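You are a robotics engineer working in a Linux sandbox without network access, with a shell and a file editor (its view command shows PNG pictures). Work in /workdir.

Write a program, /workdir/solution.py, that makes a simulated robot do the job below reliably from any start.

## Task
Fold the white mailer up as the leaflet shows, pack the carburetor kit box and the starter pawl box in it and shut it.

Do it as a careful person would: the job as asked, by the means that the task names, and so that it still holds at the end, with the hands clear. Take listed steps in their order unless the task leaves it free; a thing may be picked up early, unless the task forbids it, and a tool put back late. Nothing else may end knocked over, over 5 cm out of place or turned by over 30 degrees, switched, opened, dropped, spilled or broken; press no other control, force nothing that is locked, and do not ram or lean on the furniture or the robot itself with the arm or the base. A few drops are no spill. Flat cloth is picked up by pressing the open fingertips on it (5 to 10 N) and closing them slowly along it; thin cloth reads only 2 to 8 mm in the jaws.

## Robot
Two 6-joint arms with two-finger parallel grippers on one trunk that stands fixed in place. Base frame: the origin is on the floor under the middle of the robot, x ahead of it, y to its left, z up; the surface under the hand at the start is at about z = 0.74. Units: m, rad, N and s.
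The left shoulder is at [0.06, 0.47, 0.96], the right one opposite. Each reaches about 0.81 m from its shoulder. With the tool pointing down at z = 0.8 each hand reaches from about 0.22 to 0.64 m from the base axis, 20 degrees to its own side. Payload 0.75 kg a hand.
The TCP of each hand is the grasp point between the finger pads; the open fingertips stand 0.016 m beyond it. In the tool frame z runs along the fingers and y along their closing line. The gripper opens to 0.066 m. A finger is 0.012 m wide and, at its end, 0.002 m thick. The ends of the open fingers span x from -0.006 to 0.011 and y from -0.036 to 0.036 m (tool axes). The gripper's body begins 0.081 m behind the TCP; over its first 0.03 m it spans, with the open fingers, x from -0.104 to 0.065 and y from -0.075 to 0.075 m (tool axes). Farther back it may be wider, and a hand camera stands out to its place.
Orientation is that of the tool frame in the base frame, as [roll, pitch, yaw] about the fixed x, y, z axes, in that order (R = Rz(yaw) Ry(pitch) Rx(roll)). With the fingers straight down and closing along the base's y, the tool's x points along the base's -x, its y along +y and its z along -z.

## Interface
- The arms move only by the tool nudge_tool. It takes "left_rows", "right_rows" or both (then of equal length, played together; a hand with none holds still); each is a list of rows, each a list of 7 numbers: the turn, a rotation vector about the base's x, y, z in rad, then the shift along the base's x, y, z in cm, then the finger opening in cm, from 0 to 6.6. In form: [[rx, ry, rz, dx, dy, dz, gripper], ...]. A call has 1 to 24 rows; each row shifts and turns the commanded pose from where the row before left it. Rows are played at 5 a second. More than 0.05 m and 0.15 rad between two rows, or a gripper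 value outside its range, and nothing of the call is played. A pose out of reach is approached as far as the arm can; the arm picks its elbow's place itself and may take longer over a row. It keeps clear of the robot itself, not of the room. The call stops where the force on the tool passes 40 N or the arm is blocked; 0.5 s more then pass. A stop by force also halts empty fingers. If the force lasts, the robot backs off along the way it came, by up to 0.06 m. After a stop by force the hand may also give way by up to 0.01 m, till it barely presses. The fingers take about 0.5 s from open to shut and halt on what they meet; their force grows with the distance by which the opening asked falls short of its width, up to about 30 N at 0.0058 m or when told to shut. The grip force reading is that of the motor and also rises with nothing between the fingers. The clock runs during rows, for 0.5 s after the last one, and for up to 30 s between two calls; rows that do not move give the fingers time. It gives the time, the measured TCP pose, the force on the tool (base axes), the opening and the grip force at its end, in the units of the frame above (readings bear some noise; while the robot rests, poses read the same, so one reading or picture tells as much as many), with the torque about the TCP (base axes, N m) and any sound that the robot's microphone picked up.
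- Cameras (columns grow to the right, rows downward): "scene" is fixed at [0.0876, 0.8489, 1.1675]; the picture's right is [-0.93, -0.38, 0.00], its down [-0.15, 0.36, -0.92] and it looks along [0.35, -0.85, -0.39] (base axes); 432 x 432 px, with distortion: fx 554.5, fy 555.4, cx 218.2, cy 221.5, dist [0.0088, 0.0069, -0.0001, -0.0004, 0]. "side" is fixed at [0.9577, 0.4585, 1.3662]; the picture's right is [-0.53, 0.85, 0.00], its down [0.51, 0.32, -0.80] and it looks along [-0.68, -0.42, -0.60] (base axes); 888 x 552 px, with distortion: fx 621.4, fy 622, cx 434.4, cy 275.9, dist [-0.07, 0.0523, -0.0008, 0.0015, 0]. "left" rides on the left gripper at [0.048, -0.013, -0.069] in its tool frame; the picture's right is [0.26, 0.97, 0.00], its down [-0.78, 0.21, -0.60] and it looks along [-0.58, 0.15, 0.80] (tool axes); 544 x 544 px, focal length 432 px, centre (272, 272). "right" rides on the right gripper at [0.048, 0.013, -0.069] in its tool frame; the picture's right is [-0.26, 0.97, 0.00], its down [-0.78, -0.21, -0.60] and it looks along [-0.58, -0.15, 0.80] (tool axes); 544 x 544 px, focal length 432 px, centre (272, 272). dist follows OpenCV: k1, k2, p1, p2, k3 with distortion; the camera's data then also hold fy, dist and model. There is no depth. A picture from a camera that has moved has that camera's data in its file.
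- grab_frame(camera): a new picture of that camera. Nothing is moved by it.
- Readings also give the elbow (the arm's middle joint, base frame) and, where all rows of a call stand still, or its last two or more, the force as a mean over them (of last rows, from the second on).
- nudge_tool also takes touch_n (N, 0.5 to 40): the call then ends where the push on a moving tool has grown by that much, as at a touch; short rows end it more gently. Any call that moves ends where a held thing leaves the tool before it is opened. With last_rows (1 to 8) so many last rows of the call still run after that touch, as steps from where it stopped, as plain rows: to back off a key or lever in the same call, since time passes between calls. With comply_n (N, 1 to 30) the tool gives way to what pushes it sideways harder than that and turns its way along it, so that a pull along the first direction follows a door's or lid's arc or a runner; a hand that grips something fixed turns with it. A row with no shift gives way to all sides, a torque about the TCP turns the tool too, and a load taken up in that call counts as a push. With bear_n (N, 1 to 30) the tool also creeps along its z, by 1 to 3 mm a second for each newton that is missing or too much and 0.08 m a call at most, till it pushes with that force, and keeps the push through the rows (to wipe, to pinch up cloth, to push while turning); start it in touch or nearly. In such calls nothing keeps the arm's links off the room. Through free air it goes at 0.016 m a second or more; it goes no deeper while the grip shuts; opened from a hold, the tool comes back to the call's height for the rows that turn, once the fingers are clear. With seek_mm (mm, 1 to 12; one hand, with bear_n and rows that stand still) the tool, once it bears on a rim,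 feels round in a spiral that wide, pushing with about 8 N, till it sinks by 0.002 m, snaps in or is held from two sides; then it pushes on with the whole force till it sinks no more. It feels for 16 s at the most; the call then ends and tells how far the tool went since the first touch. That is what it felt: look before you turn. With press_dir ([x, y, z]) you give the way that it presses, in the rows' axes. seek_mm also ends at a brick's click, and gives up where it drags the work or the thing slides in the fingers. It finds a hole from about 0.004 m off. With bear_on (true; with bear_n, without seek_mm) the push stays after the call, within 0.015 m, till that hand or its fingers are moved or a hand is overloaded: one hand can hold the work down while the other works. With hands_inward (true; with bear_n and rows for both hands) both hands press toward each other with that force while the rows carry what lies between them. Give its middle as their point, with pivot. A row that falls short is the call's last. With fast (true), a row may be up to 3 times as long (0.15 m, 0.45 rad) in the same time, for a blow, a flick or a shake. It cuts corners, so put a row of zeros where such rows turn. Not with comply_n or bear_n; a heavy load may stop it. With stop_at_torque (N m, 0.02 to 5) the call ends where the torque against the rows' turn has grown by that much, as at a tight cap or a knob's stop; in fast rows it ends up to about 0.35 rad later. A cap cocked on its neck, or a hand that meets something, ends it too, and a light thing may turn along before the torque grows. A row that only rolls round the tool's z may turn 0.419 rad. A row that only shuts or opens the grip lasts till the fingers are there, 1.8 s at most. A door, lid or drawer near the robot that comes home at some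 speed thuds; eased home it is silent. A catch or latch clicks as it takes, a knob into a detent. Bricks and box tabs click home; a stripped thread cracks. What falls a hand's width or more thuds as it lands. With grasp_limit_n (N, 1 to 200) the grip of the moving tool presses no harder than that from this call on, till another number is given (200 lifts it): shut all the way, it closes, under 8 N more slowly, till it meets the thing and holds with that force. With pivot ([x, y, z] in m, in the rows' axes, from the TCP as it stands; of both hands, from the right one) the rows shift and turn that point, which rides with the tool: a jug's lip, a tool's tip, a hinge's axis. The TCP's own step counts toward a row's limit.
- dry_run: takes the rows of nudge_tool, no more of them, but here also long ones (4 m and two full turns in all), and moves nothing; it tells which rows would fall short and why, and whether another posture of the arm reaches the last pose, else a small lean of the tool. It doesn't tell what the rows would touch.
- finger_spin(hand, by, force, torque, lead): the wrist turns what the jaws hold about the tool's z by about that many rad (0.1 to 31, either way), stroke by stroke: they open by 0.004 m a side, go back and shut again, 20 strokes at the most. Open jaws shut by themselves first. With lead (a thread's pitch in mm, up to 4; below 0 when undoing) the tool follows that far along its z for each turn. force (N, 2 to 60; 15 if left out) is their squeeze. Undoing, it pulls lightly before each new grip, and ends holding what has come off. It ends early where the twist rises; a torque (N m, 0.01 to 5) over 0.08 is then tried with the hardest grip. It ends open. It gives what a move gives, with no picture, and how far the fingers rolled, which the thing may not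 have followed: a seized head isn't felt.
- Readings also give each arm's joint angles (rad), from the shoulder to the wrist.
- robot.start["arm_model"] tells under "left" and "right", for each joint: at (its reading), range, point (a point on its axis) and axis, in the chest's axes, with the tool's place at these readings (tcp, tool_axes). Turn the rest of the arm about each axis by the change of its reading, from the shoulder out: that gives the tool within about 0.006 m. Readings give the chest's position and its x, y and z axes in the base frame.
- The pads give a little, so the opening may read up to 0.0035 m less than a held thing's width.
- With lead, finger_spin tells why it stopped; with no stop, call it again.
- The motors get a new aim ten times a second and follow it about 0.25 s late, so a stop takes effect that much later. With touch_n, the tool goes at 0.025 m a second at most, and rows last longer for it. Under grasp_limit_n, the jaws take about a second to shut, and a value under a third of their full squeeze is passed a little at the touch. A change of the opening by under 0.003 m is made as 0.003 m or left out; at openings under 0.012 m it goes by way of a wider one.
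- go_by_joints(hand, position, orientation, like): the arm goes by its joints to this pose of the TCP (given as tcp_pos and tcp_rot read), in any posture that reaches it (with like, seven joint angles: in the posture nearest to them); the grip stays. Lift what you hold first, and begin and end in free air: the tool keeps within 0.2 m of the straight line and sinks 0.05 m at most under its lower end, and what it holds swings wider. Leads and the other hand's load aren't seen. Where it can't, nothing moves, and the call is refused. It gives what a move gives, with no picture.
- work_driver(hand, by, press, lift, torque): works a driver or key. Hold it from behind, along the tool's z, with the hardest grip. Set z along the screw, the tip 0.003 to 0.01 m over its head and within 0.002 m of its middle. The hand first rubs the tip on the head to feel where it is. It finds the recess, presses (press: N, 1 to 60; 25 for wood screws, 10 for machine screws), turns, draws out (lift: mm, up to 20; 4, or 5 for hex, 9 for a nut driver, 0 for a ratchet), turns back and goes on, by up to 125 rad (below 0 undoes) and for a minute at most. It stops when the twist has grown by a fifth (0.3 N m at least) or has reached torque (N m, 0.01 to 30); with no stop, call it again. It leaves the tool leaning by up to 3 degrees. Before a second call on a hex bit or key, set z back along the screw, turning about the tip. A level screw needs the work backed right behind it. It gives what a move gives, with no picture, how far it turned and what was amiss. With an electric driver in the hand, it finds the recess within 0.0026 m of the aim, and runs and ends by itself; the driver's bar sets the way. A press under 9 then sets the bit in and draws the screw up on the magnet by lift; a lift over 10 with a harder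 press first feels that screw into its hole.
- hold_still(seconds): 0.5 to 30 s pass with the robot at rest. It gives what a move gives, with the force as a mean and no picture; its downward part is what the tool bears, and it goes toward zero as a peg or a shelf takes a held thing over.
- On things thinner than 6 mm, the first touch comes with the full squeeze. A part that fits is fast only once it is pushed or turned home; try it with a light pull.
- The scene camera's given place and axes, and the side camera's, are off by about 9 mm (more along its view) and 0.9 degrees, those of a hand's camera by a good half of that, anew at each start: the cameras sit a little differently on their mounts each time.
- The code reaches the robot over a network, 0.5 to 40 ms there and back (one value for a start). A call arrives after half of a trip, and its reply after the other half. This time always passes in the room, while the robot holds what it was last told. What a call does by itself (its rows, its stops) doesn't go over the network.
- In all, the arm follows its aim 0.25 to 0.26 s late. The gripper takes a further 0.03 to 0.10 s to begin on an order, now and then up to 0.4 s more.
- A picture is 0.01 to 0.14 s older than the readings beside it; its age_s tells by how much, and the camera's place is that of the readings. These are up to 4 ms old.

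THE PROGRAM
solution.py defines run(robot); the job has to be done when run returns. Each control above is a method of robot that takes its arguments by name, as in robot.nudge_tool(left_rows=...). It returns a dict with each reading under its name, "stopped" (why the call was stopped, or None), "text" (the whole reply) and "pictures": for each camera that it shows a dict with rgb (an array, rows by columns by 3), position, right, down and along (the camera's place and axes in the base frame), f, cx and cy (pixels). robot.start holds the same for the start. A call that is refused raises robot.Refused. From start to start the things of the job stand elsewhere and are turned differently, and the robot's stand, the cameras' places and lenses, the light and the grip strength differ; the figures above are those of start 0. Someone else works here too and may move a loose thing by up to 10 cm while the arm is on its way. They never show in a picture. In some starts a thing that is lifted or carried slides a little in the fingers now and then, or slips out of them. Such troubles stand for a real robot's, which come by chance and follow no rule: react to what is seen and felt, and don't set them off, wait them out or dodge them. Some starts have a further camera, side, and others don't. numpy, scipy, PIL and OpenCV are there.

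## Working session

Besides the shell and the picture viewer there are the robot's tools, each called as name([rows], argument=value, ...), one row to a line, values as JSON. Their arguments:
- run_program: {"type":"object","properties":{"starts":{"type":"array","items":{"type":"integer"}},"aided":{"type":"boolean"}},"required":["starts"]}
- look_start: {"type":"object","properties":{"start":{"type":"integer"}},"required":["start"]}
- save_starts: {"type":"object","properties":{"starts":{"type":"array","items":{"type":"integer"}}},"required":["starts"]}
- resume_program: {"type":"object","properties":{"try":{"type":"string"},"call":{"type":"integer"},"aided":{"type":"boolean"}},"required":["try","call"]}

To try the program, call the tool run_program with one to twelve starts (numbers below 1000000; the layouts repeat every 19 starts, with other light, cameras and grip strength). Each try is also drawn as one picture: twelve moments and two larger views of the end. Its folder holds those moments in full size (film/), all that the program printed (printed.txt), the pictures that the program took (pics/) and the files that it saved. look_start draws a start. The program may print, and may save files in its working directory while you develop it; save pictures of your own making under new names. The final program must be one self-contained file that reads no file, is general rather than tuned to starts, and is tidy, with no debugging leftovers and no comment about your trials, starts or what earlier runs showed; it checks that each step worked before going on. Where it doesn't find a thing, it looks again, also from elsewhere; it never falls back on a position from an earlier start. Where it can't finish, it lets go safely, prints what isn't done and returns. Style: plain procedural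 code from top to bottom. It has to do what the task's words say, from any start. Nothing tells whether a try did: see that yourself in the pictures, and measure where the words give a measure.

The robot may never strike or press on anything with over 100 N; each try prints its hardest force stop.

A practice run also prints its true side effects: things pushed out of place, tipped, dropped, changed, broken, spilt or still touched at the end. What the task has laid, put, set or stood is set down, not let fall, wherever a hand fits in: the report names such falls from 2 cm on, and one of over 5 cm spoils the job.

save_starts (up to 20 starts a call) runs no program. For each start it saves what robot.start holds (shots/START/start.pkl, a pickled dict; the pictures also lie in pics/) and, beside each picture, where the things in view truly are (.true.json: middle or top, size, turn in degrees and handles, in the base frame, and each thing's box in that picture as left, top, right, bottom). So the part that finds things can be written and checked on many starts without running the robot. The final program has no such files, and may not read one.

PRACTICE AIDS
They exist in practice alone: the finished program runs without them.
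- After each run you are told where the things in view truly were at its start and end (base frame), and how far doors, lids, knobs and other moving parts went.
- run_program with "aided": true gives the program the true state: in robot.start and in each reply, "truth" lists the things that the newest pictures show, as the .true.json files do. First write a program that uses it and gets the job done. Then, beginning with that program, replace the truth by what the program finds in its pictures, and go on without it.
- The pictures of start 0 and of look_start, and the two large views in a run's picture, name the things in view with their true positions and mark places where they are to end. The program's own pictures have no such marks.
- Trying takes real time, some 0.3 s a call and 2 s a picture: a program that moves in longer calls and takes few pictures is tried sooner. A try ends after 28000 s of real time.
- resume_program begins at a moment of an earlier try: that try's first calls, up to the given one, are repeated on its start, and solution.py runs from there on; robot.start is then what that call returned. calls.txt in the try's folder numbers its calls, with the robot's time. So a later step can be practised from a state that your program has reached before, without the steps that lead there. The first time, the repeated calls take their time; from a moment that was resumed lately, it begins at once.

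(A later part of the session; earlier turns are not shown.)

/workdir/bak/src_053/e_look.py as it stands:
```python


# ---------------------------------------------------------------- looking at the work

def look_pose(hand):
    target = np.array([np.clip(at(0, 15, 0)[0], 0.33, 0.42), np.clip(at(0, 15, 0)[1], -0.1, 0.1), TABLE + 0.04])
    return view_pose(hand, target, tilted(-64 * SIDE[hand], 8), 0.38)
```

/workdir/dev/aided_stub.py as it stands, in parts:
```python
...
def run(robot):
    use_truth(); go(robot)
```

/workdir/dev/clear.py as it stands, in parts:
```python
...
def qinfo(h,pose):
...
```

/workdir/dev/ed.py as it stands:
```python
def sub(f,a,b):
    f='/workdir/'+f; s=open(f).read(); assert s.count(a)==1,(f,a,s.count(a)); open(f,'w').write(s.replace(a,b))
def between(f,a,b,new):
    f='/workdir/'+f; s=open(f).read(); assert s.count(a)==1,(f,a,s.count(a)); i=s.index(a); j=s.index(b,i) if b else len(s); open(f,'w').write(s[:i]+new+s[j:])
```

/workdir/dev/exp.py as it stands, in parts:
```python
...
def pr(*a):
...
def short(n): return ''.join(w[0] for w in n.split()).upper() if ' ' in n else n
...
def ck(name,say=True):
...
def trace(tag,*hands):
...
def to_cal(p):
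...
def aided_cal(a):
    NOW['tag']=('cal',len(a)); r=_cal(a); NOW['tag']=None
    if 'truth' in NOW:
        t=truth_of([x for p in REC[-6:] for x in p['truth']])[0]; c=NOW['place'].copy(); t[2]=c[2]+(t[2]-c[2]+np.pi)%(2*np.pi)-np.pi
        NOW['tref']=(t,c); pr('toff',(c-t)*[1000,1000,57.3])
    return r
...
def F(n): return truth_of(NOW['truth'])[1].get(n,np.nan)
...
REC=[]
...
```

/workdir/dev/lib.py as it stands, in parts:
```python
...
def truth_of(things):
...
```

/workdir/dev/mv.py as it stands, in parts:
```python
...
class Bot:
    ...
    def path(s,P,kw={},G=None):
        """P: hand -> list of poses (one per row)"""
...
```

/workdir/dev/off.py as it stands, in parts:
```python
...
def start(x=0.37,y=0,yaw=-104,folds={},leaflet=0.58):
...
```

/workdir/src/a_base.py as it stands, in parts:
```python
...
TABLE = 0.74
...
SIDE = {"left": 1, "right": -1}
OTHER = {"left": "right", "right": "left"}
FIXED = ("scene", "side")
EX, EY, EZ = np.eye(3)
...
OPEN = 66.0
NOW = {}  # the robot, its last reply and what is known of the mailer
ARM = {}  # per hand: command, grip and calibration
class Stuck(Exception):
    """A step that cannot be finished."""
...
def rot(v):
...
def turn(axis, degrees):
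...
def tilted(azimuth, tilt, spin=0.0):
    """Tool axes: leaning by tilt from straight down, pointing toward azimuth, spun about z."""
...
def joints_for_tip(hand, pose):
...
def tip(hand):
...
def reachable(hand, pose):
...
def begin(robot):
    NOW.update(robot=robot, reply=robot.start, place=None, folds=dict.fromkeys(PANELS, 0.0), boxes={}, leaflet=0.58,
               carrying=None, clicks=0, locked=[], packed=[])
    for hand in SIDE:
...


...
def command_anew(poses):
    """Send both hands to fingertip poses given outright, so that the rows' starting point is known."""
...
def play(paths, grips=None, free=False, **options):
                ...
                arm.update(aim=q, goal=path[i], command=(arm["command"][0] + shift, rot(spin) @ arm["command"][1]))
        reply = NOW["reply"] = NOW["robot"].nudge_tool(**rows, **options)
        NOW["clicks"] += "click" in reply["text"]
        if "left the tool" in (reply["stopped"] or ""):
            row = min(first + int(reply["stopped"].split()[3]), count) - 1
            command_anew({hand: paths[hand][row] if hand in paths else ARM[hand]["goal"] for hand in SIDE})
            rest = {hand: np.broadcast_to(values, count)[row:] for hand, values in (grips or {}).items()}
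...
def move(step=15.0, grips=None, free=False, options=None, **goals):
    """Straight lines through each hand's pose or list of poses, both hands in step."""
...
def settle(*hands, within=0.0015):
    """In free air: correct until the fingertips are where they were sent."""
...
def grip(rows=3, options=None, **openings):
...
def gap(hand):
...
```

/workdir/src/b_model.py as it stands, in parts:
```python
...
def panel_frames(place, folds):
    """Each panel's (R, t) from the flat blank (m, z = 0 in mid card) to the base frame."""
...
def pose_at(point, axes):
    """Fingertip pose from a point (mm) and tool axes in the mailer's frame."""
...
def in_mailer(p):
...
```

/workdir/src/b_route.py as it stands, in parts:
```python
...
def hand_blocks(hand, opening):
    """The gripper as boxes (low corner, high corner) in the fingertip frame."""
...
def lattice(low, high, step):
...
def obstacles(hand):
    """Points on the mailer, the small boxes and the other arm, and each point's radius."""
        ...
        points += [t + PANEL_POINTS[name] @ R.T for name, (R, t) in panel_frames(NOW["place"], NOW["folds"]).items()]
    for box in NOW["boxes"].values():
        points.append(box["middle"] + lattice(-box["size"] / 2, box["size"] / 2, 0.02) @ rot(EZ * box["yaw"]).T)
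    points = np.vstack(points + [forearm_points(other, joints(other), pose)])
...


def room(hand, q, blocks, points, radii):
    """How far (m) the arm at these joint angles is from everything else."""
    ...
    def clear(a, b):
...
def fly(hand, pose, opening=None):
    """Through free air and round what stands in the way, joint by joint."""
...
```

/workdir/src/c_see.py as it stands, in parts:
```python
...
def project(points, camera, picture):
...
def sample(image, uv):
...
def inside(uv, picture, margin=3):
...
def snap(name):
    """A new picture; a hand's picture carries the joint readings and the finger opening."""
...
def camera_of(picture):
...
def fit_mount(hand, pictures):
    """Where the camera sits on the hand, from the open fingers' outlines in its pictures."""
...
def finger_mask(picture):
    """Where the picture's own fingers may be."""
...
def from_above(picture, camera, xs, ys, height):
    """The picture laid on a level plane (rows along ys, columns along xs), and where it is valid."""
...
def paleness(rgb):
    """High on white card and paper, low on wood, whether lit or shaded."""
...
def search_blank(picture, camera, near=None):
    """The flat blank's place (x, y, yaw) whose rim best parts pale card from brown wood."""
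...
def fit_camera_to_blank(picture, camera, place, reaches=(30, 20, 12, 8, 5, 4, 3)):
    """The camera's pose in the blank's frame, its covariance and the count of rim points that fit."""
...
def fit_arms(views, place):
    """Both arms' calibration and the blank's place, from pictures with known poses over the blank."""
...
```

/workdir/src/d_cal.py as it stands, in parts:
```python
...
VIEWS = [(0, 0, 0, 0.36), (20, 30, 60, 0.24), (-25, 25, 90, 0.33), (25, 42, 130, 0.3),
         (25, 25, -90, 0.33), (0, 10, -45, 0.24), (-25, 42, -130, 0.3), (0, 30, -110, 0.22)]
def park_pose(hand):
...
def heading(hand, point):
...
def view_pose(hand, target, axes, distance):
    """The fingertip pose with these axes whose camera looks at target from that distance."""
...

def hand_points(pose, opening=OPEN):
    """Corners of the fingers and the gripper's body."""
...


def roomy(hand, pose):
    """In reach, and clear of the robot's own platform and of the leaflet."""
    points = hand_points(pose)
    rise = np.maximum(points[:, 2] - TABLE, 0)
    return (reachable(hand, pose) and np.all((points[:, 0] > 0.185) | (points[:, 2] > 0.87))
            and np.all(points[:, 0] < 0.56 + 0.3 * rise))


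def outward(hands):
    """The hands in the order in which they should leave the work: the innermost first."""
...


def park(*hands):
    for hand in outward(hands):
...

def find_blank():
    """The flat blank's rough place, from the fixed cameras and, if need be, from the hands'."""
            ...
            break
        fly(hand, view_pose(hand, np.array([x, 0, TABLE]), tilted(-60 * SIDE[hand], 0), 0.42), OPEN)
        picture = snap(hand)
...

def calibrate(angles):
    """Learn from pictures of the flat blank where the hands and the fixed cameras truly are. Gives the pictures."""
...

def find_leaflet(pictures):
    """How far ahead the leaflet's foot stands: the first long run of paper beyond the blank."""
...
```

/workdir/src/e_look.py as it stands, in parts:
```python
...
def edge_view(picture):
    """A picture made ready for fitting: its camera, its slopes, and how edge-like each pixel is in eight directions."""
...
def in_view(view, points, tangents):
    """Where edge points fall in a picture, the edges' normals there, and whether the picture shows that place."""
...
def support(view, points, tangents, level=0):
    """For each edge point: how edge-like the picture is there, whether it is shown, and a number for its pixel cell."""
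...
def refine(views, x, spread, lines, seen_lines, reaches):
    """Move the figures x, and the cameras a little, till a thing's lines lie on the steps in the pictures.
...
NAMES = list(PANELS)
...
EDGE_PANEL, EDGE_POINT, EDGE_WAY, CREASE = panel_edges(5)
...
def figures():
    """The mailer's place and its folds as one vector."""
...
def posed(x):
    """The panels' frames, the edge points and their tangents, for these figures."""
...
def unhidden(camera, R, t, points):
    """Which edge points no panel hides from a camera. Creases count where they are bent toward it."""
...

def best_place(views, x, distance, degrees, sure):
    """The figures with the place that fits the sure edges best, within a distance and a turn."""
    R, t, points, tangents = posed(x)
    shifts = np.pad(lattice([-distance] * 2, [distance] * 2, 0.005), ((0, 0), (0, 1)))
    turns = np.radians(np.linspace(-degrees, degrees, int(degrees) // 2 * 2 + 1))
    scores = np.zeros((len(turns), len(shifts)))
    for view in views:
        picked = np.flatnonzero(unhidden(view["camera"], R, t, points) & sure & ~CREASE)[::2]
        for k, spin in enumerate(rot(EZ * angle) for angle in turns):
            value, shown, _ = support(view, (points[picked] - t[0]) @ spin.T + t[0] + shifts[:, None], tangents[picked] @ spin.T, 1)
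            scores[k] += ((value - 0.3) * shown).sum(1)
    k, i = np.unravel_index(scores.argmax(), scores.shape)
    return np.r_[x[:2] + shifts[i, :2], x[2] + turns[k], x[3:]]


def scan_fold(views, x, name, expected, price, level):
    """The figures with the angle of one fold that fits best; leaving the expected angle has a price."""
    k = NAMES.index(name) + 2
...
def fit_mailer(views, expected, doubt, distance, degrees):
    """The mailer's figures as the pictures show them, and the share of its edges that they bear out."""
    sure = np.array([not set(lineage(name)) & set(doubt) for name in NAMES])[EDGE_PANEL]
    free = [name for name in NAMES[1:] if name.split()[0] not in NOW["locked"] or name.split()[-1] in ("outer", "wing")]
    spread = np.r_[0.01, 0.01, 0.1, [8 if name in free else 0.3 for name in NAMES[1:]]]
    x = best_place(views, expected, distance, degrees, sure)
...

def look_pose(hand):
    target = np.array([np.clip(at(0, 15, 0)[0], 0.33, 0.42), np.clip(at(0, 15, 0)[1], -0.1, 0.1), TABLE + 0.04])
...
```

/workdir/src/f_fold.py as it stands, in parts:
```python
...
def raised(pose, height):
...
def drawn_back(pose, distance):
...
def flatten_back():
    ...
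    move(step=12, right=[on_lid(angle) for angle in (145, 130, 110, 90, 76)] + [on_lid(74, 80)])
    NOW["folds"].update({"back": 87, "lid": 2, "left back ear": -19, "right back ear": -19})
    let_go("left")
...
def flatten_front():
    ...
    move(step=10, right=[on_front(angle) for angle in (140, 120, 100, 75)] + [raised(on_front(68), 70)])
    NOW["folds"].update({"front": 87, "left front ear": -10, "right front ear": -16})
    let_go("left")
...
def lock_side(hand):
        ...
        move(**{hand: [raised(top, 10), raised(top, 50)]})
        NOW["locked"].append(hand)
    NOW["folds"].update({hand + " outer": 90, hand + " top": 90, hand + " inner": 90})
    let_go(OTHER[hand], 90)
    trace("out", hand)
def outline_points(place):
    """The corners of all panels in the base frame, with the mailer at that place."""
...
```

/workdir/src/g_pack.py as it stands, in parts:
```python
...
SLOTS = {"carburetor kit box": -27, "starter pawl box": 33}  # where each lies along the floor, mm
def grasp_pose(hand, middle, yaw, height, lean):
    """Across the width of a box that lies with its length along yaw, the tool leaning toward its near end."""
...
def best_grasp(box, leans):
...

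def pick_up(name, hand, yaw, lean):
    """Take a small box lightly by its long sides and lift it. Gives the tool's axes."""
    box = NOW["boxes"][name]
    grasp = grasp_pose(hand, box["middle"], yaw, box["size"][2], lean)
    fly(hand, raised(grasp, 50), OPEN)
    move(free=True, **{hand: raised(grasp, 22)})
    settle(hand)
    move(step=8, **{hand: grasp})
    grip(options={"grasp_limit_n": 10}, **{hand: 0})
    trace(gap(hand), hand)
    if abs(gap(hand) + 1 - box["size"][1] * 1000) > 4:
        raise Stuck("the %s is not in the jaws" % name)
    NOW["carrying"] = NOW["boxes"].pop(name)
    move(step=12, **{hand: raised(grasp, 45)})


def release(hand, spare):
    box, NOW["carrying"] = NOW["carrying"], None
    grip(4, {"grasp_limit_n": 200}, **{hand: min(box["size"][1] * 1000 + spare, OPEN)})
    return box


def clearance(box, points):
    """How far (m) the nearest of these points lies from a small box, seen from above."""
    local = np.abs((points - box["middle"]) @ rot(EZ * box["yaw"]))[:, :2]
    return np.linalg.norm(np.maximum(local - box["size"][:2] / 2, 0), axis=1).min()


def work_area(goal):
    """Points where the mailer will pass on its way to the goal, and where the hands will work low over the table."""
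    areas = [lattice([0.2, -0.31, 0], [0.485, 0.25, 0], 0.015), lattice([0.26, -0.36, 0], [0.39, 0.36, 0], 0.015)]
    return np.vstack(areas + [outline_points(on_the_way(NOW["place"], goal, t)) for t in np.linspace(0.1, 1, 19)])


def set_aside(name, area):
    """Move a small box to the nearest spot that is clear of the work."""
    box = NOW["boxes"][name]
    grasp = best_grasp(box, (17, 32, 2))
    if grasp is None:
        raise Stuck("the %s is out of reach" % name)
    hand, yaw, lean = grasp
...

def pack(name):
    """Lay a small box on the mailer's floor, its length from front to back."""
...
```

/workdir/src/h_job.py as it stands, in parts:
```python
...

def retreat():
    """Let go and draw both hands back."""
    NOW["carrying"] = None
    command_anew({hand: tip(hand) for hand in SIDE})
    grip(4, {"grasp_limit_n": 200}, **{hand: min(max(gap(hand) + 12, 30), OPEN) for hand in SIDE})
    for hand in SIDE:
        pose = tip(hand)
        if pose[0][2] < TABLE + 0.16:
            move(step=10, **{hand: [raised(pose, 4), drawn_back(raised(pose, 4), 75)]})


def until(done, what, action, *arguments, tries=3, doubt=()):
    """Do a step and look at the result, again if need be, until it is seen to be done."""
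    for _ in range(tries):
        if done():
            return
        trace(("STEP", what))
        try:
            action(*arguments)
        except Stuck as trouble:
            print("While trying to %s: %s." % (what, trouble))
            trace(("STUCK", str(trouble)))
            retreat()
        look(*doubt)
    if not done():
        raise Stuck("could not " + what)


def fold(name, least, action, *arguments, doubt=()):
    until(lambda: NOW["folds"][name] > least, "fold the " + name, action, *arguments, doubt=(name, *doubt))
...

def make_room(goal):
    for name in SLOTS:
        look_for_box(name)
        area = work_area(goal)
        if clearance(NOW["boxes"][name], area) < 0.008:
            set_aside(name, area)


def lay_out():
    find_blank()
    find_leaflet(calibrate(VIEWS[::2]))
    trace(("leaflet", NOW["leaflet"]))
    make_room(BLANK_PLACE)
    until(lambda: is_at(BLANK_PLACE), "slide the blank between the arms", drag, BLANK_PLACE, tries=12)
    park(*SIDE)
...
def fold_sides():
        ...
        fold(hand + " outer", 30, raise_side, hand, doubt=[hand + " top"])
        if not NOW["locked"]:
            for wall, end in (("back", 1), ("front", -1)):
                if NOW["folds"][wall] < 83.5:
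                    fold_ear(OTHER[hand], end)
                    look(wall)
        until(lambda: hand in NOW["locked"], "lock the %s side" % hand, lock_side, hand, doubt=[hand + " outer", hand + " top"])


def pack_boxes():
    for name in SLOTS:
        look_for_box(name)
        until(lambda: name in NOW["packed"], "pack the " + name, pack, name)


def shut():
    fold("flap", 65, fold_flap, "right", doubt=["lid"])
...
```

View /workdir/pics/m.png

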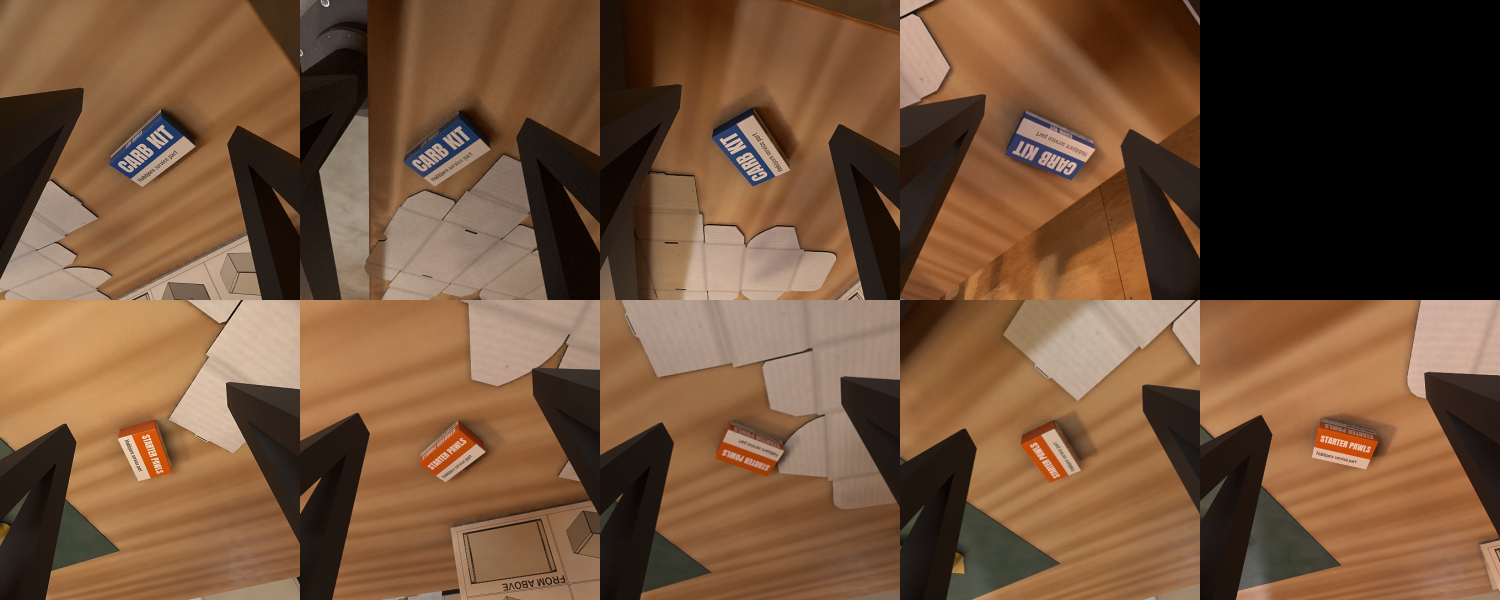

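```bash
cd /workdir/dev; cat > /tmp/a.py <<'E'
import sys; sys.path.insert(0,'/workdir/dev')
from v0 import *
import collections
A=collections.defaultdict(list)
for r in [f.split('/')[-2] for f in _g.glob('/workdir/runs/05[356]*/rec.pkl')] if 0 else [f.split('/')[-2] for f in exp._g.glob('/workdir/runs/05[356]*/rec.pkl')] if 0 else []: pass
import glob
for f in glob.glob('/workdir/runs/05[356]*/rec.pkl'):
    d=pickle.load(open(f,'rb')); ARM.update(d['arm']); NOW.clear(); NOW.update(d['now'])
    ps=[p for p in d['pics'] if p['tag'] and p['tag'][0]=='box'][:4]+[p for p in d['pics'] if p['name'] in FIXED and p['tag'] and p['tag'][0]=='look'][:2]
    for p in ps:
        p['rgb']=cv2.imdecode(np.frombuffer(p['png'],np.uint8),1); th=truth_of(p['truth'])[2]; NOW['tref']=p['tag'][-1]
        im=np.log(cv2.GaussianBlur(p['rgb'].astype(np.float32),(0,0),0.8)+8); F=np.dstack([im[...,2]-im[...,0],im[...,0]-im[...,1],im[...,1]-im[...,2]])
        for n in SLOTS:
            if n not in th: continue
            t=th[n]; c=to_cal([*t['centre'][:2],np.radians(t['yaw'])]); s=np.array(t['size'])
            g=lattice([-.45,-.45],[.45,.45],.03); P=np.c_[g*s[:2],0*g[:,0]]@rot(EZ*c[2]).T+[*c[:2],TABLE+s[2]]; uv=project(P,p['cam'],p)
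            if not inside(uv,p).all() or sample(finger_mask(p),uv).any(): continue
            v=np.array([sample(F[...,k],uv) for k in range(3)]).T; o=np.argsort(v[:,0] if 'carb' in n else v[:,1])[::-1]
            col=np.median(v[o[:len(o)//4]],0); wh=np.median(v[o[-len(o)//4:]],0)
            xs,ys=np.arange(.25,.6,.004),np.arange(-.35,.35,.004); rgb,val=from_above(p,p['cam'],xs,ys,TABLE); l=np.log(rgb[val&(rgb[...,0]>45)]+8); w=np.c_[l[:,2]-l[:,0],l[:,0]-l[:,1],l[:,1]-l[:,2]]; w=w[w[:,0]<np.percentile(w[:,0],55)]
            A[n,p['name'] in FIXED].append(np.r_[col,wh,np.median(w,0),np.percentile(w[:,1],99)])
for k,v in A.items():
    v=np.array(v); print(k,len(v)); print(np.percentile(v,[0,10,50,90,100],axis=0).round(2)); print('  rel',np.percentile(np.c_[v[:,:3]-v[:,6:9],v[:,3:6]-v[:,6:9],v[:,9]-v[:,7]],[0,50,100],axis=0).round(2).tolist())
E
sed -i '/if 0 else/d' /tmp/a.py; python /tmp/a.py
```

```text
('carburetor kit box', False) 28
[[ 0.48 -0.61 -0.52 -0.38  0.13  0.1  -0.91  0.2   0.18  0.4 ]
 [ 0.55 -0.49 -0.5  -0.36  0.15  0.12 -0.91  0.31  0.37  0.43]
 [ 0.82 -0.36 -0.47 -0.32  0.17  0.14 -0.82  0.38  0.43  0.49]
 [ 0.98 -0.12 -0.42 -0.27  0.21  0.16 -0.69  0.42  0.5   0.58]
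 [ 1.09 -0.06 -0.41 -0.25  0.21  0.17 -0.37  0.42  0.5   0.6 ]]
  rel [[1.19, -1.0, -0.98, 0.06, -0.25, -0.36, 0.05], [1.57, -0.69, -0.9, 0.5, -0.2, -0.29, 0.09], [1.97, -0.46, -0.62, 0.6, -0.03, -0.03, 0.27]]
('starter pawl box', False) 32
[[-2.72  0.84  1.5  -0.35  0.14  0.1  -0.92  0.15  0.11  0.34]
 [-2.7   0.85  1.63 -0.34  0.14  0.13 -0.87  0.33  0.42  0.54]
 [-2.64  0.89  1.77 -0.3   0.17  0.14 -0.81  0.36  0.45  0.89]
 [-2.54  0.91  1.81 -0.29  0.2   0.15 -0.77  0.42  0.46  0.9 ]
 [-2.35  0.93  1.84 -0.24  0.21  0.15 -0.26  0.43  0.49  0.93]]
  rel [[-2.37, 0.47, 1.12, 0.01, -0.25, -0.34, 0.16], [-1.84, 0.51, 1.32, 0.51, -0.21, -0.3, 0.51], [-1.6, 0.71, 1.67, 0.59, -0.01, -0.01, 0.54]]
('carburetor kit box', True) 28
[[-0.12 -0.29 -0.46 -0.48  0.13  0.08 -0.86  0.29  0.32  0.45]
 [-0.04 -0.2  -0.3  -0.42  0.14  0.11 -0.83  0.31  0.34  0.47]
 [ 0.2  -0.05 -0.2  -0.38  0.21  0.18 -0.78  0.35  0.43  0.65]
 [ 0.5   0.11 -0.08 -0.25  0.23  0.2  -0.64  0.38  0.45  0.8 ]
 [ 0.74  0.16 -0.05 -0.21  0.27  0.22 -0.63  0.39  0.47  0.86]]
  rel [[0.72, -0.66, -0.88, 0.28, -0.22, -0.33, 0.11], [0.94, -0.34, -0.62, 0.39, -0.14, -0.25, 0.32], [1.5, -0.22, -0.46, 0.55, -0.1, -0.17, 0.47]]
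('starter pawl box', True) 25
[[-2.38  0.55  0.31 -0.46  0.12  0.11 -0.86  0.29  0.32  0.48]
 [-2.03  0.56  0.49 -0.46  0.15  0.12 -0.83  0.3   0.34  0.48]
 [-1.35  0.68  0.66 -0.36  0.19  0.17 -0.79  0.35  0.43  0.66]
 [-1.06  0.81  1.25 -0.27  0.24  0.21 -0.64  0.38  0.45  0.81]
 [-0.86  0.83  1.55 -0.24  0.25  0.21 -0.63  0.39  0.47  0.86]]
  rel [[-1.57, 0.22, -0.09, 0.24, -0.22, -0.34, 0.11], [-0.66, 0.35, 0.31, 0.4, -0.15, -0.26, 0.37], [-0.15, 0.47, 1.1, 0.56, -0.09, -0.14, 0.47]]
```

```bash
cd /workdir/dev; cat > /tmp/e.py <<'E'
from ed import *
between('src/e_look.py','def best_place(','def scan_fold(','''def best_place(views, x, distance, degrees, sure):
    """The figures with the place that fits the sure edges best, within a distance and a turn."""
    R, t, points, tangents = posed(x)
    shifts = np.pad(lattice([-distance] * 2, [distance] * 2, max(0.005, distance / 18)), ((0, 0), (0, 1)))
    turns = np.radians(np.linspace(-degrees, degrees, int(degrees / 2.5) * 2 + 1))
    scores = np.zeros((len(turns), len(shifts)))
    for view in views:
        picked = np.flatnonzero(unhidden(view["camera"], R, t, points) & sure & ~CREASE)[::3]
        for k, spin in enumerate(rot(EZ * angle) for angle in turns):
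            moved = (points[picked] - t[0]) @ spin.T + t[0] + shifts[:, None]
            value, shown, _ = support(view, moved, tangents[picked] @ spin.T, 1)
            scores[k] += ((value - 0.3) * shown).sum(1)
    k, i = np.unravel_index(scores.argmax(), scores.shape)
    return np.r_[x[:2] + shifts[i, :2], x[2] + turns[k], x[3:]]


''')
between('src/e_look.py','def look_pose(hand):',None,'''def look_pose(hand, azimuth=-64, distance=0.38):
    x, y, _ = at(0, 15, 0)
    target = np.array([np.clip(x, 0.33, 0.42), np.clip(y, -0.1, 0.1), TABLE + 0.04])
    return view_pose(hand, target, tilted(azimuth * SIDE[hand], 8), distance)


def look(*doubt):
    """Find the mailer's place and folds anew; doubt names the folds that were just worked on."""
    expected, views, best = figures(), [], (0.0, None)
    for azimuth, distance in ((-64, 0.38), (-40, 0.42)):
        for hand in outward(SIDE):
            fly_anyhow(hand, look_pose(hand, azimuth, distance))
        views = [edge_view(snap(name)) for name in (*SIDE, *FIXED) if name in SIDE or name in NOW]
        for reach, degrees in ((0.025, 8), (0.06, 25), (0.13, 50)):
            x, share = fit_mailer(views, expected, doubt, reach, degrees)
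            best = max(best, (share, x), key=lambda found: found[0])
            trace(("fit", reach, round(share, 2)))
            if share > 0.55:
                break
        if best[0] > 0.52:
            break
    if best[0] < 0.45:
        raise Stuck("the mailer is not seen well enough")
    NOW["place"] = best[1][:3]
    NOW["folds"].update(zip(NAMES[1:], best[1][3:]))


# ---------------------------------------------------------------- the small boxes in pictures

SIZES = {"carburetor kit box": np.array([0.085, 0.052, 0.018]), "starter pawl box": np.array([0.065, 0.042, 0.02])}


def box_colour(name, picture):
    """From 0 to 1: how much each pixel has of the blue or the orange of this box's print."""
    red, green, blue = np.moveaxis(np.log(cv2.GaussianBlur(picture["rgb"].astype(np.float32), (0, 0), 0.8) + 8), 2, 0)
    if name == "carburetor kit box":
        return np.clip((blue - red - 0.05) / 0.3, 0, 1) * (blue - green > 0.15)
    return np.clip((red - blue - 1.35) / 0.5, 0, 1) * (red - green > 0.62) * (green - blue > 0.6)


def box_edges(size):
    """Points on a box's twelve edges, their tangents, and the normals of the two faces that meet there."""
    rows = []
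    for along, first, second in ((EX, EY, EZ), (EY, EZ, EX), (EZ, EX, EY)):
        for t in np.linspace(-0.42, 0.42, int(size @ along / 0.004)):
            rows += [[(along * t + (first * a + second * b) / 2) * size, along, first * a, second * b]
                     for a in (-1, 1) for b in (-1, 1)]
    return np.moveaxis(np.array(rows), 1, 0)


def box_edge_weights(edges, middle, axes, eye):
    """1 for a box's edges that face this eye, less for its lower ones, 0 for those behind it."""
    points, _, first, second = edges
    toward = (eye - middle) @ axes - points
    return (np.maximum((toward * first).sum(1), (toward * second).sum(1)) > 0) * np.where(first[:, 2] + second[:, 2] > 0, 1, 0.4)


def fit_box(name, views, x, spread, pose_of):
    """Refine the figures x that set a box's pose. Also gives the share of its edges and colour that the pictures bear out."""
    edges = box_edges(SIZES[name])

    def lines(x):
        middle, axes = pose_of(x)
        return middle + edges[0] @ axes.T, edges[1] @ axes.T

    def seen_lines(view, x):
        weights = box_edge_weights(edges, *pose_of(x), view["camera"][0])
        return np.flatnonzero(weights), np.zeros(np.count_nonzero(weights)), weights[weights > 0]

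    scale = views[0]["picture"]["f"] / np.linalg.norm(pose_of(x)[0] - views[0]["camera"][0]) / 1000
    x = refine(views, x, spread, lines, seen_lines, [max(round(reach * scale), 2) for reach in (3.5, 2.5, 1.5, 1, 1)])
    middle, axes = pose_of(x)
    top = middle + (lattice([-0.45, -0.45, 0.5], [0.45, 0.45, 0.5], 0.1) * SIZES[name]) @ axes.T
    borne = colour = weight = count = 0
    for view in views:
        value, shown, _ = support(view, *lines(x))
        weights = box_edge_weights(edges, middle, axes, view["camera"][0]) * shown
        uv, _, shown = in_view(view, top, EX)
        borne, weight = borne + value @ weights, weight + weights.sum()
        colour, count = colour + sample(box_colour(name, view["picture"]), uv) @ shown, count + shown.sum()
    return x, borne / max(weight, 20) * min(colour / max(count, 40) / 0.2, 1)


def find_box(name, picture, near=None, reach=0.03):
    """A box that lies flat, in a hand's picture, anywhere on the table or near a point. None if it is not seen."""
    view, size = edge_view(picture), SIZES[name]
    colour, top = box_colour(name, picture) * (view["hidden"] == 0), TABLE + size[2]
    printed = np.maximum(colour, np.clip((paleness(picture["rgb"]) + 0.62) / 0.15, 0, 1))
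    low, high = ([0.16, -0.62], [0.75, 0.56]) if near is None else (near[:2] - reach, near[:2] + reach)
    spots, patch = np.pad(lattice(low, high, 0.008), ((0, 0), (0, 1))) + EZ * top, lattice([-0.016, -0.016, 0], [0.016, 0.016, 0], 0.006)
    uv = project(spots[:, None] + patch, view["camera"], picture)
    amount = (sample(colour, uv) * inside(uv, picture)).mean(1)
    edges, face, found = box_edges(size), lattice([-0.43, -0.42, 0], [0.43, 0.42, 0], 0.12) * size, []
    while amount.max() > 0.12 and len(found) < 3:
        seed = spots[amount.argmax()]
        amount[np.linalg.norm(spots - seed, axis=1) < 0.06] = 0
        places, choices = seed + np.pad(lattice([-0.033] * 2, [0.033] * 2, 0.003), ((0, 0), (0, 1))), []
        for yaw in np.radians(np.arange(0, 180, 5.0)):
            axes = rot(EZ * yaw)
            weights = box_edge_weights(edges, seed, axes, view["camera"][0])
            value, shown, _ = support(view, places[:, None] + (edges[0] - EZ * size / 2) @ axes.T, edges[1] @ axes.T, 1)
            uv, _, on_face = in_view(view, places[:, None] + face @ axes.T, EX)
            score = ((value - 0.3) * shown) @ weights / weights.sum() + ((sample(printed, uv) - 0.6) * on_face).mean(1)
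            score += np.minimum((sample(colour, uv) * on_face).mean(1), 0.45)
            choices.append((score.max(), *places[score.argmax(), :2], yaw, top - size[2] / 2 + 0.001))
        found.append(fit_box(name, [view], np.array(max(choices)[1:]), np.array([0.005, 0.005, 0.08, 0.001]),
                             lambda x: (x[[0, 1, 3]], rot(EZ * x[2]))))
    x, share = max(found, key=lambda fit: fit[1], default=(None, 0))
    trace(("box", name[:4], round(share, 2)))
    return dict(middle=x[[0, 1, 3]], yaw=x[2], size=size) if share > 0.4 else None
''')
E
PYTHONPATH=. python /tmp/e.py; cat > v3.py <<'E'
from v0 import *
import glob
SH=[0]
lib.trace=lambda t,*a: SH.__setitem__(0,t[2])
for f in sorted(glob.glob(f'/workdir/runs/{sys.argv[1]}*/rec.pkl')):
    d=pickle.load(open(f,'rb')); ARM.update(d['arm']); NOW.clear(); NOW.update(d['now']); out=[]
    for p in [p for p in d['pics'] if p['tag'] and p['tag'][0]=='box'][::2]:
        p['rgb']=cv2.imdecode(np.frombuffer(p['png'],np.uint8),1); th=truth_of(p['truth'])[2]; NOW['tref']=p['tag'][-1]; n=p['tag'][1]
        lib.camera_of=lambda p:p['cam']; ARM[p['name']]['mount']=p['mount']; t0=time.time()
        b=find_box(n,p); t=th.get(n)
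        if b and t:
            c=to_cal([*t['centre'][:2],np.radians(t['yaw'])]); e=(b['middle'][:2]-c[:2])*1000
            out.append(f"{n[0]}{SH[0]:.2f}({e[0]:.0f},{e[1]:.0f},{(b['middle'][2]-t['centre'][2])*1000:.0f},{(np.degrees(b['yaw']-c[2])+90)%180-90:.0f})")
        else: out.append(f'{n[0]}{SH[0]:.2f} {bool(b)} {bool(t)}')
    print(f.split('/')[-2],*out,f'{time.time()-t0:.1f}s')
E
export OMP_NUM_THREADS=1; python v3.py 056 > /tmp/o1 & python v3.py 053 >/tmp/o2; wait; cat /tmp/o1 /tmp/o2
```

```text
056_start0 c0.81(3,-2,1,-1) s0.78(-2,0,0,0) c0.81(5,-1,0,-0) s0.74(2,-0,0,-0) c0.79(4,-1,0,-0) s0.72(1,-0,0,-0) 2.2s
056_start12 c0.77(2,-1,-0,-0) s0.77(1,2,0,-1) c0.80(4,-4,0,-0) s0.75(2,0,0,-1) c0.80(5,-4,0,0) s0.75(2,-0,0,-1) 1.2s
056_start14 c0.84(-0,1,0,-0) s0.77(-1,-2,0,-0) c0.80(2,-0,0,1) s0.81(0,1,1,-0) c0.80(2,-1,1,1) s0.79(1,0,1,-1) 1.1s
056_start3 s0.79(-4,1,1,-0) c0.80(3,-2,0,-0) s0.77(-1,-1,1,-0) c0.80(3,-1,0,-0) s0.79(-1,-1,1,-0) 1.1s
056_start5 s0.81(1,-0,1,-1) s0.57(5,4,1,-6) 1.1s
056_start9 c0.71(1,-1,0,0) s0.76(-2,-0,0,-1) c0.79(3,-2,0,-0) s0.72(-2,-1,0,-0) c0.77(3,-1,0,-0) s0.71(-2,-2,0,0) 1.0s
053_start0 c0.81(3,-1,1,-1) s0.78(-3,1,0,0) c0.80(4,-2,0,0) s0.73(-0,-1,0,0) 1.2s
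053_start12 c0.77(1,-1,-0,0) s0.79(2,3,0,-1) c0.80(4,-4,0,-1) s0.76(-0,-0,0,-1) 2.1s
053_start14 c0.84(0,-1,1,-1) s0.69(-2,2,1,-1) c0.82(6,-2,0,-0) s0.78(-3,-1,1,-1) c0.81(6,-1,0,0) s0.77(-3,0,1,-1) 1.1s
053_start3 c0.81(4,2,1,-1) s0.77(-4,1,1,-1) c0.80(2,-1,0,0) s0.79(-1,-0,0,0) c0.80(2,-1,0,0) s0.80(-1,-0,1,0) 1.1s
053_start7 c0.80(2,-1,0,1) s0.76(3,-1,0,0) c0.81(3,-3,0,1) s0.73(5,-2,1,-1) c0.81(3,-3,0,1) s0.78(6,-3,0,0) 1.0s
```

```bash
cd /workdir/dev; cp -r ../src ../bak/src_056; cat > /tmp/e.py <<'E'
from ed import *
between('src/d_cal.py','def hand_points(','def outward(','''def roomy(hand, pose):
    """In reach, and clear of everything."""
    return reachable(hand, pose) and room(hand, joints_for_tip(hand, pose), hand_blocks(hand, OPEN), *obstacles(hand)) > 0.018


''')
between('src/d_cal.py','def park(','def find_blank','''def retreat():
    """Let go and draw both hands back."""
    NOW["carrying"] = None
    command_anew({hand: tip(hand) for hand in SIDE})
    grip(4, {"grasp_limit_n": 200}, **{hand: min(max(gap(hand) + 12, 30), OPEN) for hand in SIDE})
    for hand in SIDE:
        pose = raised(tip(hand), 4)
        if pose[0][2] < TABLE + 0.17:
            move(step=10, **{hand: [pose, drawn_back(pose, 75)]})


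def fly_empty(hand, pose):
    """Fly the open hand to a pose, drawing back and starting afresh if it is held up."""
    try:
        fly(hand, pose, OPEN)
    except Stuck:
        retreat()
        fly(hand, pose, OPEN)


def park(*hands):
    for hand in outward(hands):
        fly_empty(hand, park_pose(hand))


''')
between('src/d_cal.py','def calibrate(','def find_leaflet','''def blank_view(picture, reaches=(30, 20, 12, 8, 5, 4, 3)):
    camera = camera_of(picture)
    return fit_camera_to_blank(picture, camera, search_blank(picture, camera, NOW["place"])[1], reaches)


def fixed_views():
    """Pictures of the fixed cameras, each with the camera's pose over the flat blank, or None."""
    pictures = [snap(name) for name in FIXED if name in NOW["robot"].start["pictures"]]
    return [(picture, blank_view(picture, (12, 8, 5, 4, 3, 2))) for picture in pictures]


def blank_pictures(hand, angles):
    pictures, side = [], SIDE[hand]
    for veer, tilt, spin, distance in angles:
        targets = [at(0, 45, 0) + EY * side * back for back in (0, 0.04, 0.08, 0.12)]
        poses = (view_pose(hand, target, tilted(heading(hand, target) + veer * side, tilt, spin * side), distance)
                 for target in targets)
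        pose = next((pose for pose in poses if roomy(hand, pose)), None)
        if pose:
            fly_empty(hand, pose)
            pictures.append(snap(hand))
    park(hand)
    if pictures:
        ARM[hand]["pictures"] += pictures
        fit_mount(hand, ARM[hand]["pictures"])
    return pictures


def calibrate(angles):
    """Learn from pictures of the flat blank where the hands and the fixed cameras truly are. Gives the pictures."""
    for _ in range(3):
        before = fixed_views()
        pictures = blank_pictures("left", angles) + blank_pictures("right", angles)
        after = fixed_views()
        shifts = [np.median(np.abs(project(RIM, old[0], picture) - project(RIM, new[0], picture))) if old and new else 99
                  for (picture, old), (_, new) in zip(before, after) if old or new]
        views = [(picture, *fit[:2]) for picture, fit in zip(pictures, map(blank_view, pictures)) if fit]
        trace(("cal", len(pictures), len(views), np.round(shifts, 1).tolist()))
        if min(shifts, default=0) < 1.5 and min(sum(view[0]["name"] == hand for view in views) for hand in SIDE) > 1:
            break
        find_blank()
        angles = VIEWS
    else:
        raise Stuck("the hands' cameras did not see the flat mailer well")
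    errors = fit_arms(views, NOW["place"])
    trace(("cal", np.round(errors, 1).tolist(), [np.round(ARM[h]["cal"] * 1000).astype(int).tolist() for h in SIDE]))
    R, t = panel_frames(NOW["place"], {})["floor"]
    for picture, fit in after:
        if fit:
            NOW[picture["name"]] = (t + R @ fit[0][0], R @ fit[0][1])
    return pictures + [picture for picture, _ in after]


''')
sub('src/d_cal.py','fly(hand, view_pose(hand, np.array([x, 0, TABLE]), tilted(-60 * SIDE[hand], 0), 0.42), OPEN)','fly_empty(hand, view_pose(hand, np.array([x, 0, TABLE]), tilted(-60 * SIDE[hand], 0), 0.42))')
sub('src/e_look.py','fly_anyhow','fly_empty')
sub('src/e_look.py','''    free = [name for name in NAMES[1:] if name.split()[0] not in NOW["locked"] or name.split()[-1] in ("outer", "wing")]
''','''    locked = [hand + part for hand in SIDE if expected[NAMES.index(hand + " outer") + 2] > 85
              for part in (" front ear", " back ear", " top", " inner")]
    free = [name for name in NAMES[1:] if name not in locked]
''')
open('/workdir/src/e_look.py','a').write('''

def picture_of(hand, target, distance):
    """A picture of a spot on the table from any pose that is free, or None."""
    for tilt in (-12, 5, -30):
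        for veer in (0, -45, 45, -90, 90, -135, 135):
            pose = view_pose(hand, target, tilted(heading(hand, target) + veer * SIDE[hand], tilt), distance)
            if roomy(hand, pose):
                fly_empty(hand, pose)
                return snap(hand)
    return None


def look_for_box(name):
    """Find a small box: where it was last seen, or else by looking over the table, its usual side first."""
    side = 1 if name == "carburetor kit box" else -1
    spots = [(x, y * way) for way in (side, -side) for x, y in ((0.38, 0.33), (0.48, 0.2), (0.33, 0.14), (0.36, 0.47), (0.52, 0.38))]
    box = NOW["boxes"].get(name)
    for x, y in ([box["middle"][:2]] if box else []) + spots:
        hand = "left" if y > 0 else "right"
        park(OTHER[hand])
        picture = picture_of(hand, np.array([x, y, TABLE]), 0.34)
        box = picture and find_box(name, picture)
        if box:
            picture = picture_of(hand, box["middle"], 0.25)
            box = NOW["boxes"][name] = picture and find_box(name, picture, box["middle"]) or box
            return box
    raise Stuck("the %s was not found" % name)
''')
between('src/g_pack.py','def pick_up(','def release(','''def pick_up(name, hand, yaw, lean):
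    """Look at a small box once more from close above, take it lightly by its long sides and lift it."""
    box = NOW["boxes"][name]
    fly(hand, raised(grasp_pose(hand, box["middle"], yaw, box["size"][2], lean), 55), OPEN)
    settle(hand)
    seen = find_box(name, snap(hand), box["middle"], 0.02)
    twist = seen and (seen["yaw"] - yaw + np.pi / 2) % np.pi - np.pi / 2
    if not seen or np.linalg.norm(seen["middle"] - box["middle"]) > 0.02 or abs(twist) > 0.2:
        raise Stuck("the %s is no longer where it was seen" % name)
    trace(("hover", np.round((seen["middle"] - box["middle"]) * 1000, 1).tolist(), round(twist, 3)))
    grasp = grasp_pose(hand, seen["middle"], yaw + twist, box["size"][2], lean)
    move(free=True, **{hand: raised(grasp, 22)})
    settle(hand)
    move(step=8, **{hand: grasp})
    if tip(hand)[0][2] > grasp[0][2] + 0.007:
        raise Stuck("the fingers did not get down beside the %s" % name)
    grip(options={"grasp_limit_n": 10}, **{hand: 0})
    trace(gap(hand), hand)
    NOW["carrying"] = box
    check_hold(hand)
    move(step=12, **{hand: raised(grasp, 45)})
    check_hold(hand)


def check_hold(hand):
    if abs(gap(hand) + 1 - NOW["carrying"]["size"][1] * 1000) > 4:
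        raise Stuck("the box is not in the jaws")


def slide_in_jaws(name, hand, lean):
    """How far (m) the carried box's middle lies from where it was meant to in the jaws."""
    def pose_of(x):
        return meant + level @ x[:3], level @ rot(EY * x[3])

    size, (p, R) = SIZES[name], tip(hand)
    level = R @ grasp_pose(hand, p, 0, size[2], lean)[1].T
    meant, view = p + level[:, 2] * (0.0125 - size[2] / 2), edge_view(snap(hand))
    x, share = max((fit_box(name, [view], np.array([along, 0, 0, 0]), np.array([0.004, 0.001, 0.003, 0.08]), pose_of)
                    for along in np.linspace(-0.018, 0.018, 9)), key=lambda fit: fit[1] - 5 * abs(fit[0][0]))
    trace(("in jaws", np.round(x * 1000, 1).tolist(), round(share, 2)))
    return level @ x[:3] * (share > 0.45)


''')
between('src/g_pack.py','def pack(name):','# ------------------','''def lies_inside(box):
    return box is not None and np.all(np.abs(in_mailer(box["middle"])[:2]) < [62, 32])


def pack(name):
    """Lay a small box on the mailer's floor, its length from front to back, and see that it lies there."""
    def over_floor(y, height):
        return pose_at((x, y, rest + height), turn(EY, -4 * np.sign(x)) @ turn(EX, 17) @ tilted(180, 0, -90))

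    box = look_for_box(name)
    if lies_inside(box):
        NOW["packed"].append(name)
        return
    if best_grasp(box, (17,)) is None:
        set_aside(name, outline_points(NOW["place"]))
        return
    x, rest = SLOTS[name], box["size"][2] * 1000 - 8.5
    if any(in_mailer(NOW["boxes"][other]["middle"])[0] * x > 0 for other in NOW["packed"]):
        x = -x
    hand, yaw, lean = best_grasp(box, (17,))
    park(OTHER[hand])
    pick_up(name, hand, yaw, lean)
    fly(hand, over_floor(-25, 100))
    move(free=True, step=10, **{hand: over_floor(1, 80)})
    settle(hand)
    check_hold(hand)
    y = 2 - in_mailer(at(0, 0, 0) + slide_in_jaws(name, hand, lean))[1]
    move(step=10, **{hand: [over_floor(y, 75), over_floor(y, 55), over_floor(y, 8)]})
    move(step=3, **{hand: over_floor(y, -1)})
    trace(gap(hand), hand)
    release(hand, 7)
    NOW["boxes"][name] = dict(box, middle=at(x, 2, box["size"][2] * 500 + 3), yaw=NOW["place"][2] + np.pi / 2)
    move(step=12, **{hand: [over_floor(y, 30), over_floor(-3, 75)]})
    grip(**{hand: OPEN})
    seen = find_box(name, snap(hand), NOW["boxes"][name]["middle"], 0.02)
    if lies_inside(seen):
        NOW["boxes"][name] = seen
        NOW["packed"].append(name)
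        trace(("laid", np.round(in_mailer(seen["middle"]), 1).tolist()))
    move(step=12, **{hand: over_floor(-25, 100)})
    trace("out", hand)


''')
sub('src/b_route.py','''    for box in NOW["boxes"].values():
        points.append(''','''    for box in (box for box in NOW["boxes"].values() if box is not NOW["carrying"]):
        points.append(''')
between('src/h_job.py','def retreat():','def until(','')
between('src/h_job.py','def until(','def fold(name','''def attempt(what, action, *arguments):
    """Do a step; where it gets stuck, let go and draw back."""
    trace(("STEP", what))
    try:
        action(*arguments)
    except Stuck as trouble:
        print("While trying to %s: %s." % (what, trouble))
        trace(("STUCK", str(trouble)))
        retreat()


def until(done, what, action, *arguments, tries=3, doubt=()):
    """Do a step and look at the result, again if need be, until it is seen to be done."""
    for _ in range(tries):
        if done():
            return
        attempt(what, action, *arguments)
        look(*doubt)
    if not done():
        raise Stuck("could not " + what)


''')
between('src/h_job.py','def make_room(','def lay_out','''def make_room(goal):
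    """Move the small boxes aside where they lie in the way of the work."""
    for name in SLOTS:
        area, least = work_area(goal), 0.008
        for _ in range(4):
            box = look_for_box(name)
            if clearance(box, area) >= least:
                break
            attempt("set the %s aside" % name, set_aside, name, area)
            if NOW["boxes"][name] is not box:
                least = min(least, clearance(NOW["boxes"][name], area) - 0.008)


''')
between('src/h_job.py','''        if not NOW["locked"]:''','def shut():','''        for wall, end in (("back", 1), ("front", -1)):
            if NOW["folds"][wall] < 84 and NOW["folds"][OTHER[hand] + " outer"] < 20:
                attempt("set the %s wall upright" % wall, fold_ear, OTHER[hand], end)
                look(wall)
        fold(hand + " outer", 85, lock_side, hand, doubt=[hand + " top", hand + " inner"])


def pack_boxes():
    for name in SLOTS:
        until(lambda: name in NOW["packed"], "pack the " + name, pack, name, tries=6)


''')
sub('src/f_fold.py','''        NOW["locked"].append(hand)
    NOW["folds"].update({hand + " outer": 90, hand + " top": 90, hand + " inner": 90})
''','''    angles = (90, 90, 90, 90, 90) if NOW["clicks"] > clicks else (52, 41, 68, 88, 88)
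    NOW["folds"].update(zip([hand + part for part in (" outer", " top", " inner", " front ear", " back ear")], angles))
''')
sub('src/a_base.py',' locked=[],','')
sub('src/a_base.py','''        reply = NOW["reply"] = NOW["robot"].nudge_tool(**rows, **options)
''','''        try:
            reply = NOW["reply"] = NOW["robot"].nudge_tool(**rows, **options)
        except NOW["robot"].Refused as refusal:
            raise Stuck("a move was refused (%s)" % refusal)
''')
sub('src/f_fold.py','"left back ear": -19, "right back ear": -19','"left back ear": -28, "right back ear": -28')
sub('src/f_fold.py','"left front ear": -10, "right front ear": -16','"left front ear": -20, "right front ear": -20')
sub('src/f_fold.py','NOW["folds"].update({"back": 87,','NOW["folds"].update({"back": 89,')
sub('src/f_fold.py','NOW["folds"].update({"front": 87,','NOW["folds"].update({"front": 89,')
# dev: watch the real vision against the truth
open('/workdir/dev/exp.py','a').write('''
_look=lib.look; _lfb=lib.look_for_box
def seen_look(*doubt):
    NOW['tag']=('look',NOW['robot'].n,doubt,NOW['place'].copy(),dict(NOW['folds']),list(NOW['packed']),NOW.get('tref')); old=NOW['place'].copy(); k=len(REC)
    try: _look(*doubt)
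    finally: NOW['tag']=None
    f=NOW['folds']; s=' '.join(f'{short(n)}={v:.0f}' for n,v in f.items() if abs(v)>7)
    if 'tref' in NOW:
        NOW['truth']=[t for p in REC[k:] for t in p['truth']]; pl,tf,th=truth_of(NOW['truth'])
        s+=' ERR '+' '.join(f'{short(n)}{f[n]-v:+.0f}' for n,v in tf.items() if abs(f[n]-v)>(2 if n in('front','back') else 8))
        if pl is not None: e=to_cal(pl)-NOW['place']; e[2]=(e[2]+np.pi)%(2*np.pi)-np.pi; s+=str((e*[1000,1000,57.3]).round().astype(int).tolist())
    pr('LOOK',NOW['robot'].n,(NOW['place']*[1000,1000,57.3]).round().astype(int),'moved',((NOW['place']-old)*[1000,1000,57.3]).round().astype(int),s); ck('auto',False)
def seen_box(name):
    NOW['tag']=('box',name,NOW['place'].copy(),dict(NOW['folds']),NOW.get('tref'))
    try: b=_lfb(name)
    finally: NOW['tag']=None
    pr('BOX',name[:4],b['middle']*1000,np.degrees(b['yaw'])); return b
lib.look=seen_look; lib.look_for_box=seen_box
''')
sub('dev/exp.py',"    if 'truth' in NOW:\n        t=truth_of([x","    if NOW.get('truth'):\n        t=truth_of([x")
E
PYTHONPATH=. python /tmp/e.py; sed -i 's/use_truth(); //' aided_stub.py; cp aided_stub.py ../solution.py; cat > d6.py <<'E'
from off import *
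import off
start(0.37,0,-105,dict.fromkeys(PANELS,0.0),0.6)
NOW.update(carrying=None,clicks=0,packed=[])
def fl(*d):
    for h in outward(SIDE): lib.fly(h,look_pose(h),OPEN)
    NOW['clicks']=0
lib.look=fl
_g=lib.grip
def g2(rows=3,options=None,**o):
    _g(rows,options,**o)
    if options and options.get('grasp_limit_n')==2: NOW['clicks']+=1
    if options and options.get('grasp_limit_n')==10 and 'want' in NOW: NOW['held']=NOW['want']
    if options and options.get('grasp_limit_n')==200: NOW.pop('held',0)
lib.grip=g2; lib.gap=lambda h:NOW['held'] if 'held' in NOW and ARM[h]['grip']==0 else ARM[h]['grip']
def fb(n,p,near=None,r=0):
    NOW['want']=SIZES[n][1]*1000-1
    return dict(NOW['boxes'].get(n) or (dict(middle=np.array([.28,.42,.749]),yaw=1.57,size=SIZES[n]) if 'carb' in n else dict(middle=np.array([.39,-.41,.75]),yaw=-.8,size=SIZES[n])))
lib.find_box=fb; lib.snap=lambda h:1; lib.look_for_box=exp._lfb; lib.slide_in_jaws=lambda *a:np.zeros(3)
lib.trace=lambda t,*a: print(t) if isinstance(t,tuple) and t[0] in('STEP','STUCK') else None
for h in SIDE:
    for a in((-64,.38),(-40,.42)): print(roomy(h,look_pose(h,*a)),clear.qinfo(h,look_pose(h,*a)))
make_room(BLANK_PLACE)
for st in STAGES[1:]: st()
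print('done')
E
python d6.py 2>&1 | cut -c1-160 | tail -50 | paste -sd' ' | cut -c1-2500
```

```text
True lq[1.9 0.0 1.2 -0.1] True lq[1.7 -0.1 1.3 0.6] True rq[1.9 0.0 1.2 -0.1] True rq[1.7 -0.1 1.3 0.6] ('STEP', 'fold the back')    TIGHT right ['start_wall:96'] 2 ('STEP', 'fold the back') ('STEP', 'fold the front') ('STEP', 'fold the front') ('STEP', 'set the mailer straight') ('STEP', 'fold the right back ear') ('STEP', 'fold the right front ear') ('STEP', 'fold the left back ear') ('STEP', 'fold the left front ear') ('STEP', 'set the mailer straight') ('STEP', 'fold the right outer')    TIGHT right ['sweep:187'] 6    TIGHT right ['sweep:187'] 5 ('STEP', 'fold the right outer')    TIGHT right ['lock_side:318'] 8 ('STEP', 'fold the left outer')    TIGHT left ['sweep:187'] 6    TIGHT left ['sweep:187'] 5 ('STEP', 'fold the left outer')    TIGHT left ['lock_side:318'] 8 ('STEP', 'pack the carburetor kit box') ('STEP', 'pack the carburetor kit box') ('STEP', 'pack the starter pawl box') ('STEP', 'fold the flap') ('STEP', 'fold the right wing') ('STEP', 'fold the left wing') ('STEP', 'fold the lid') done
```

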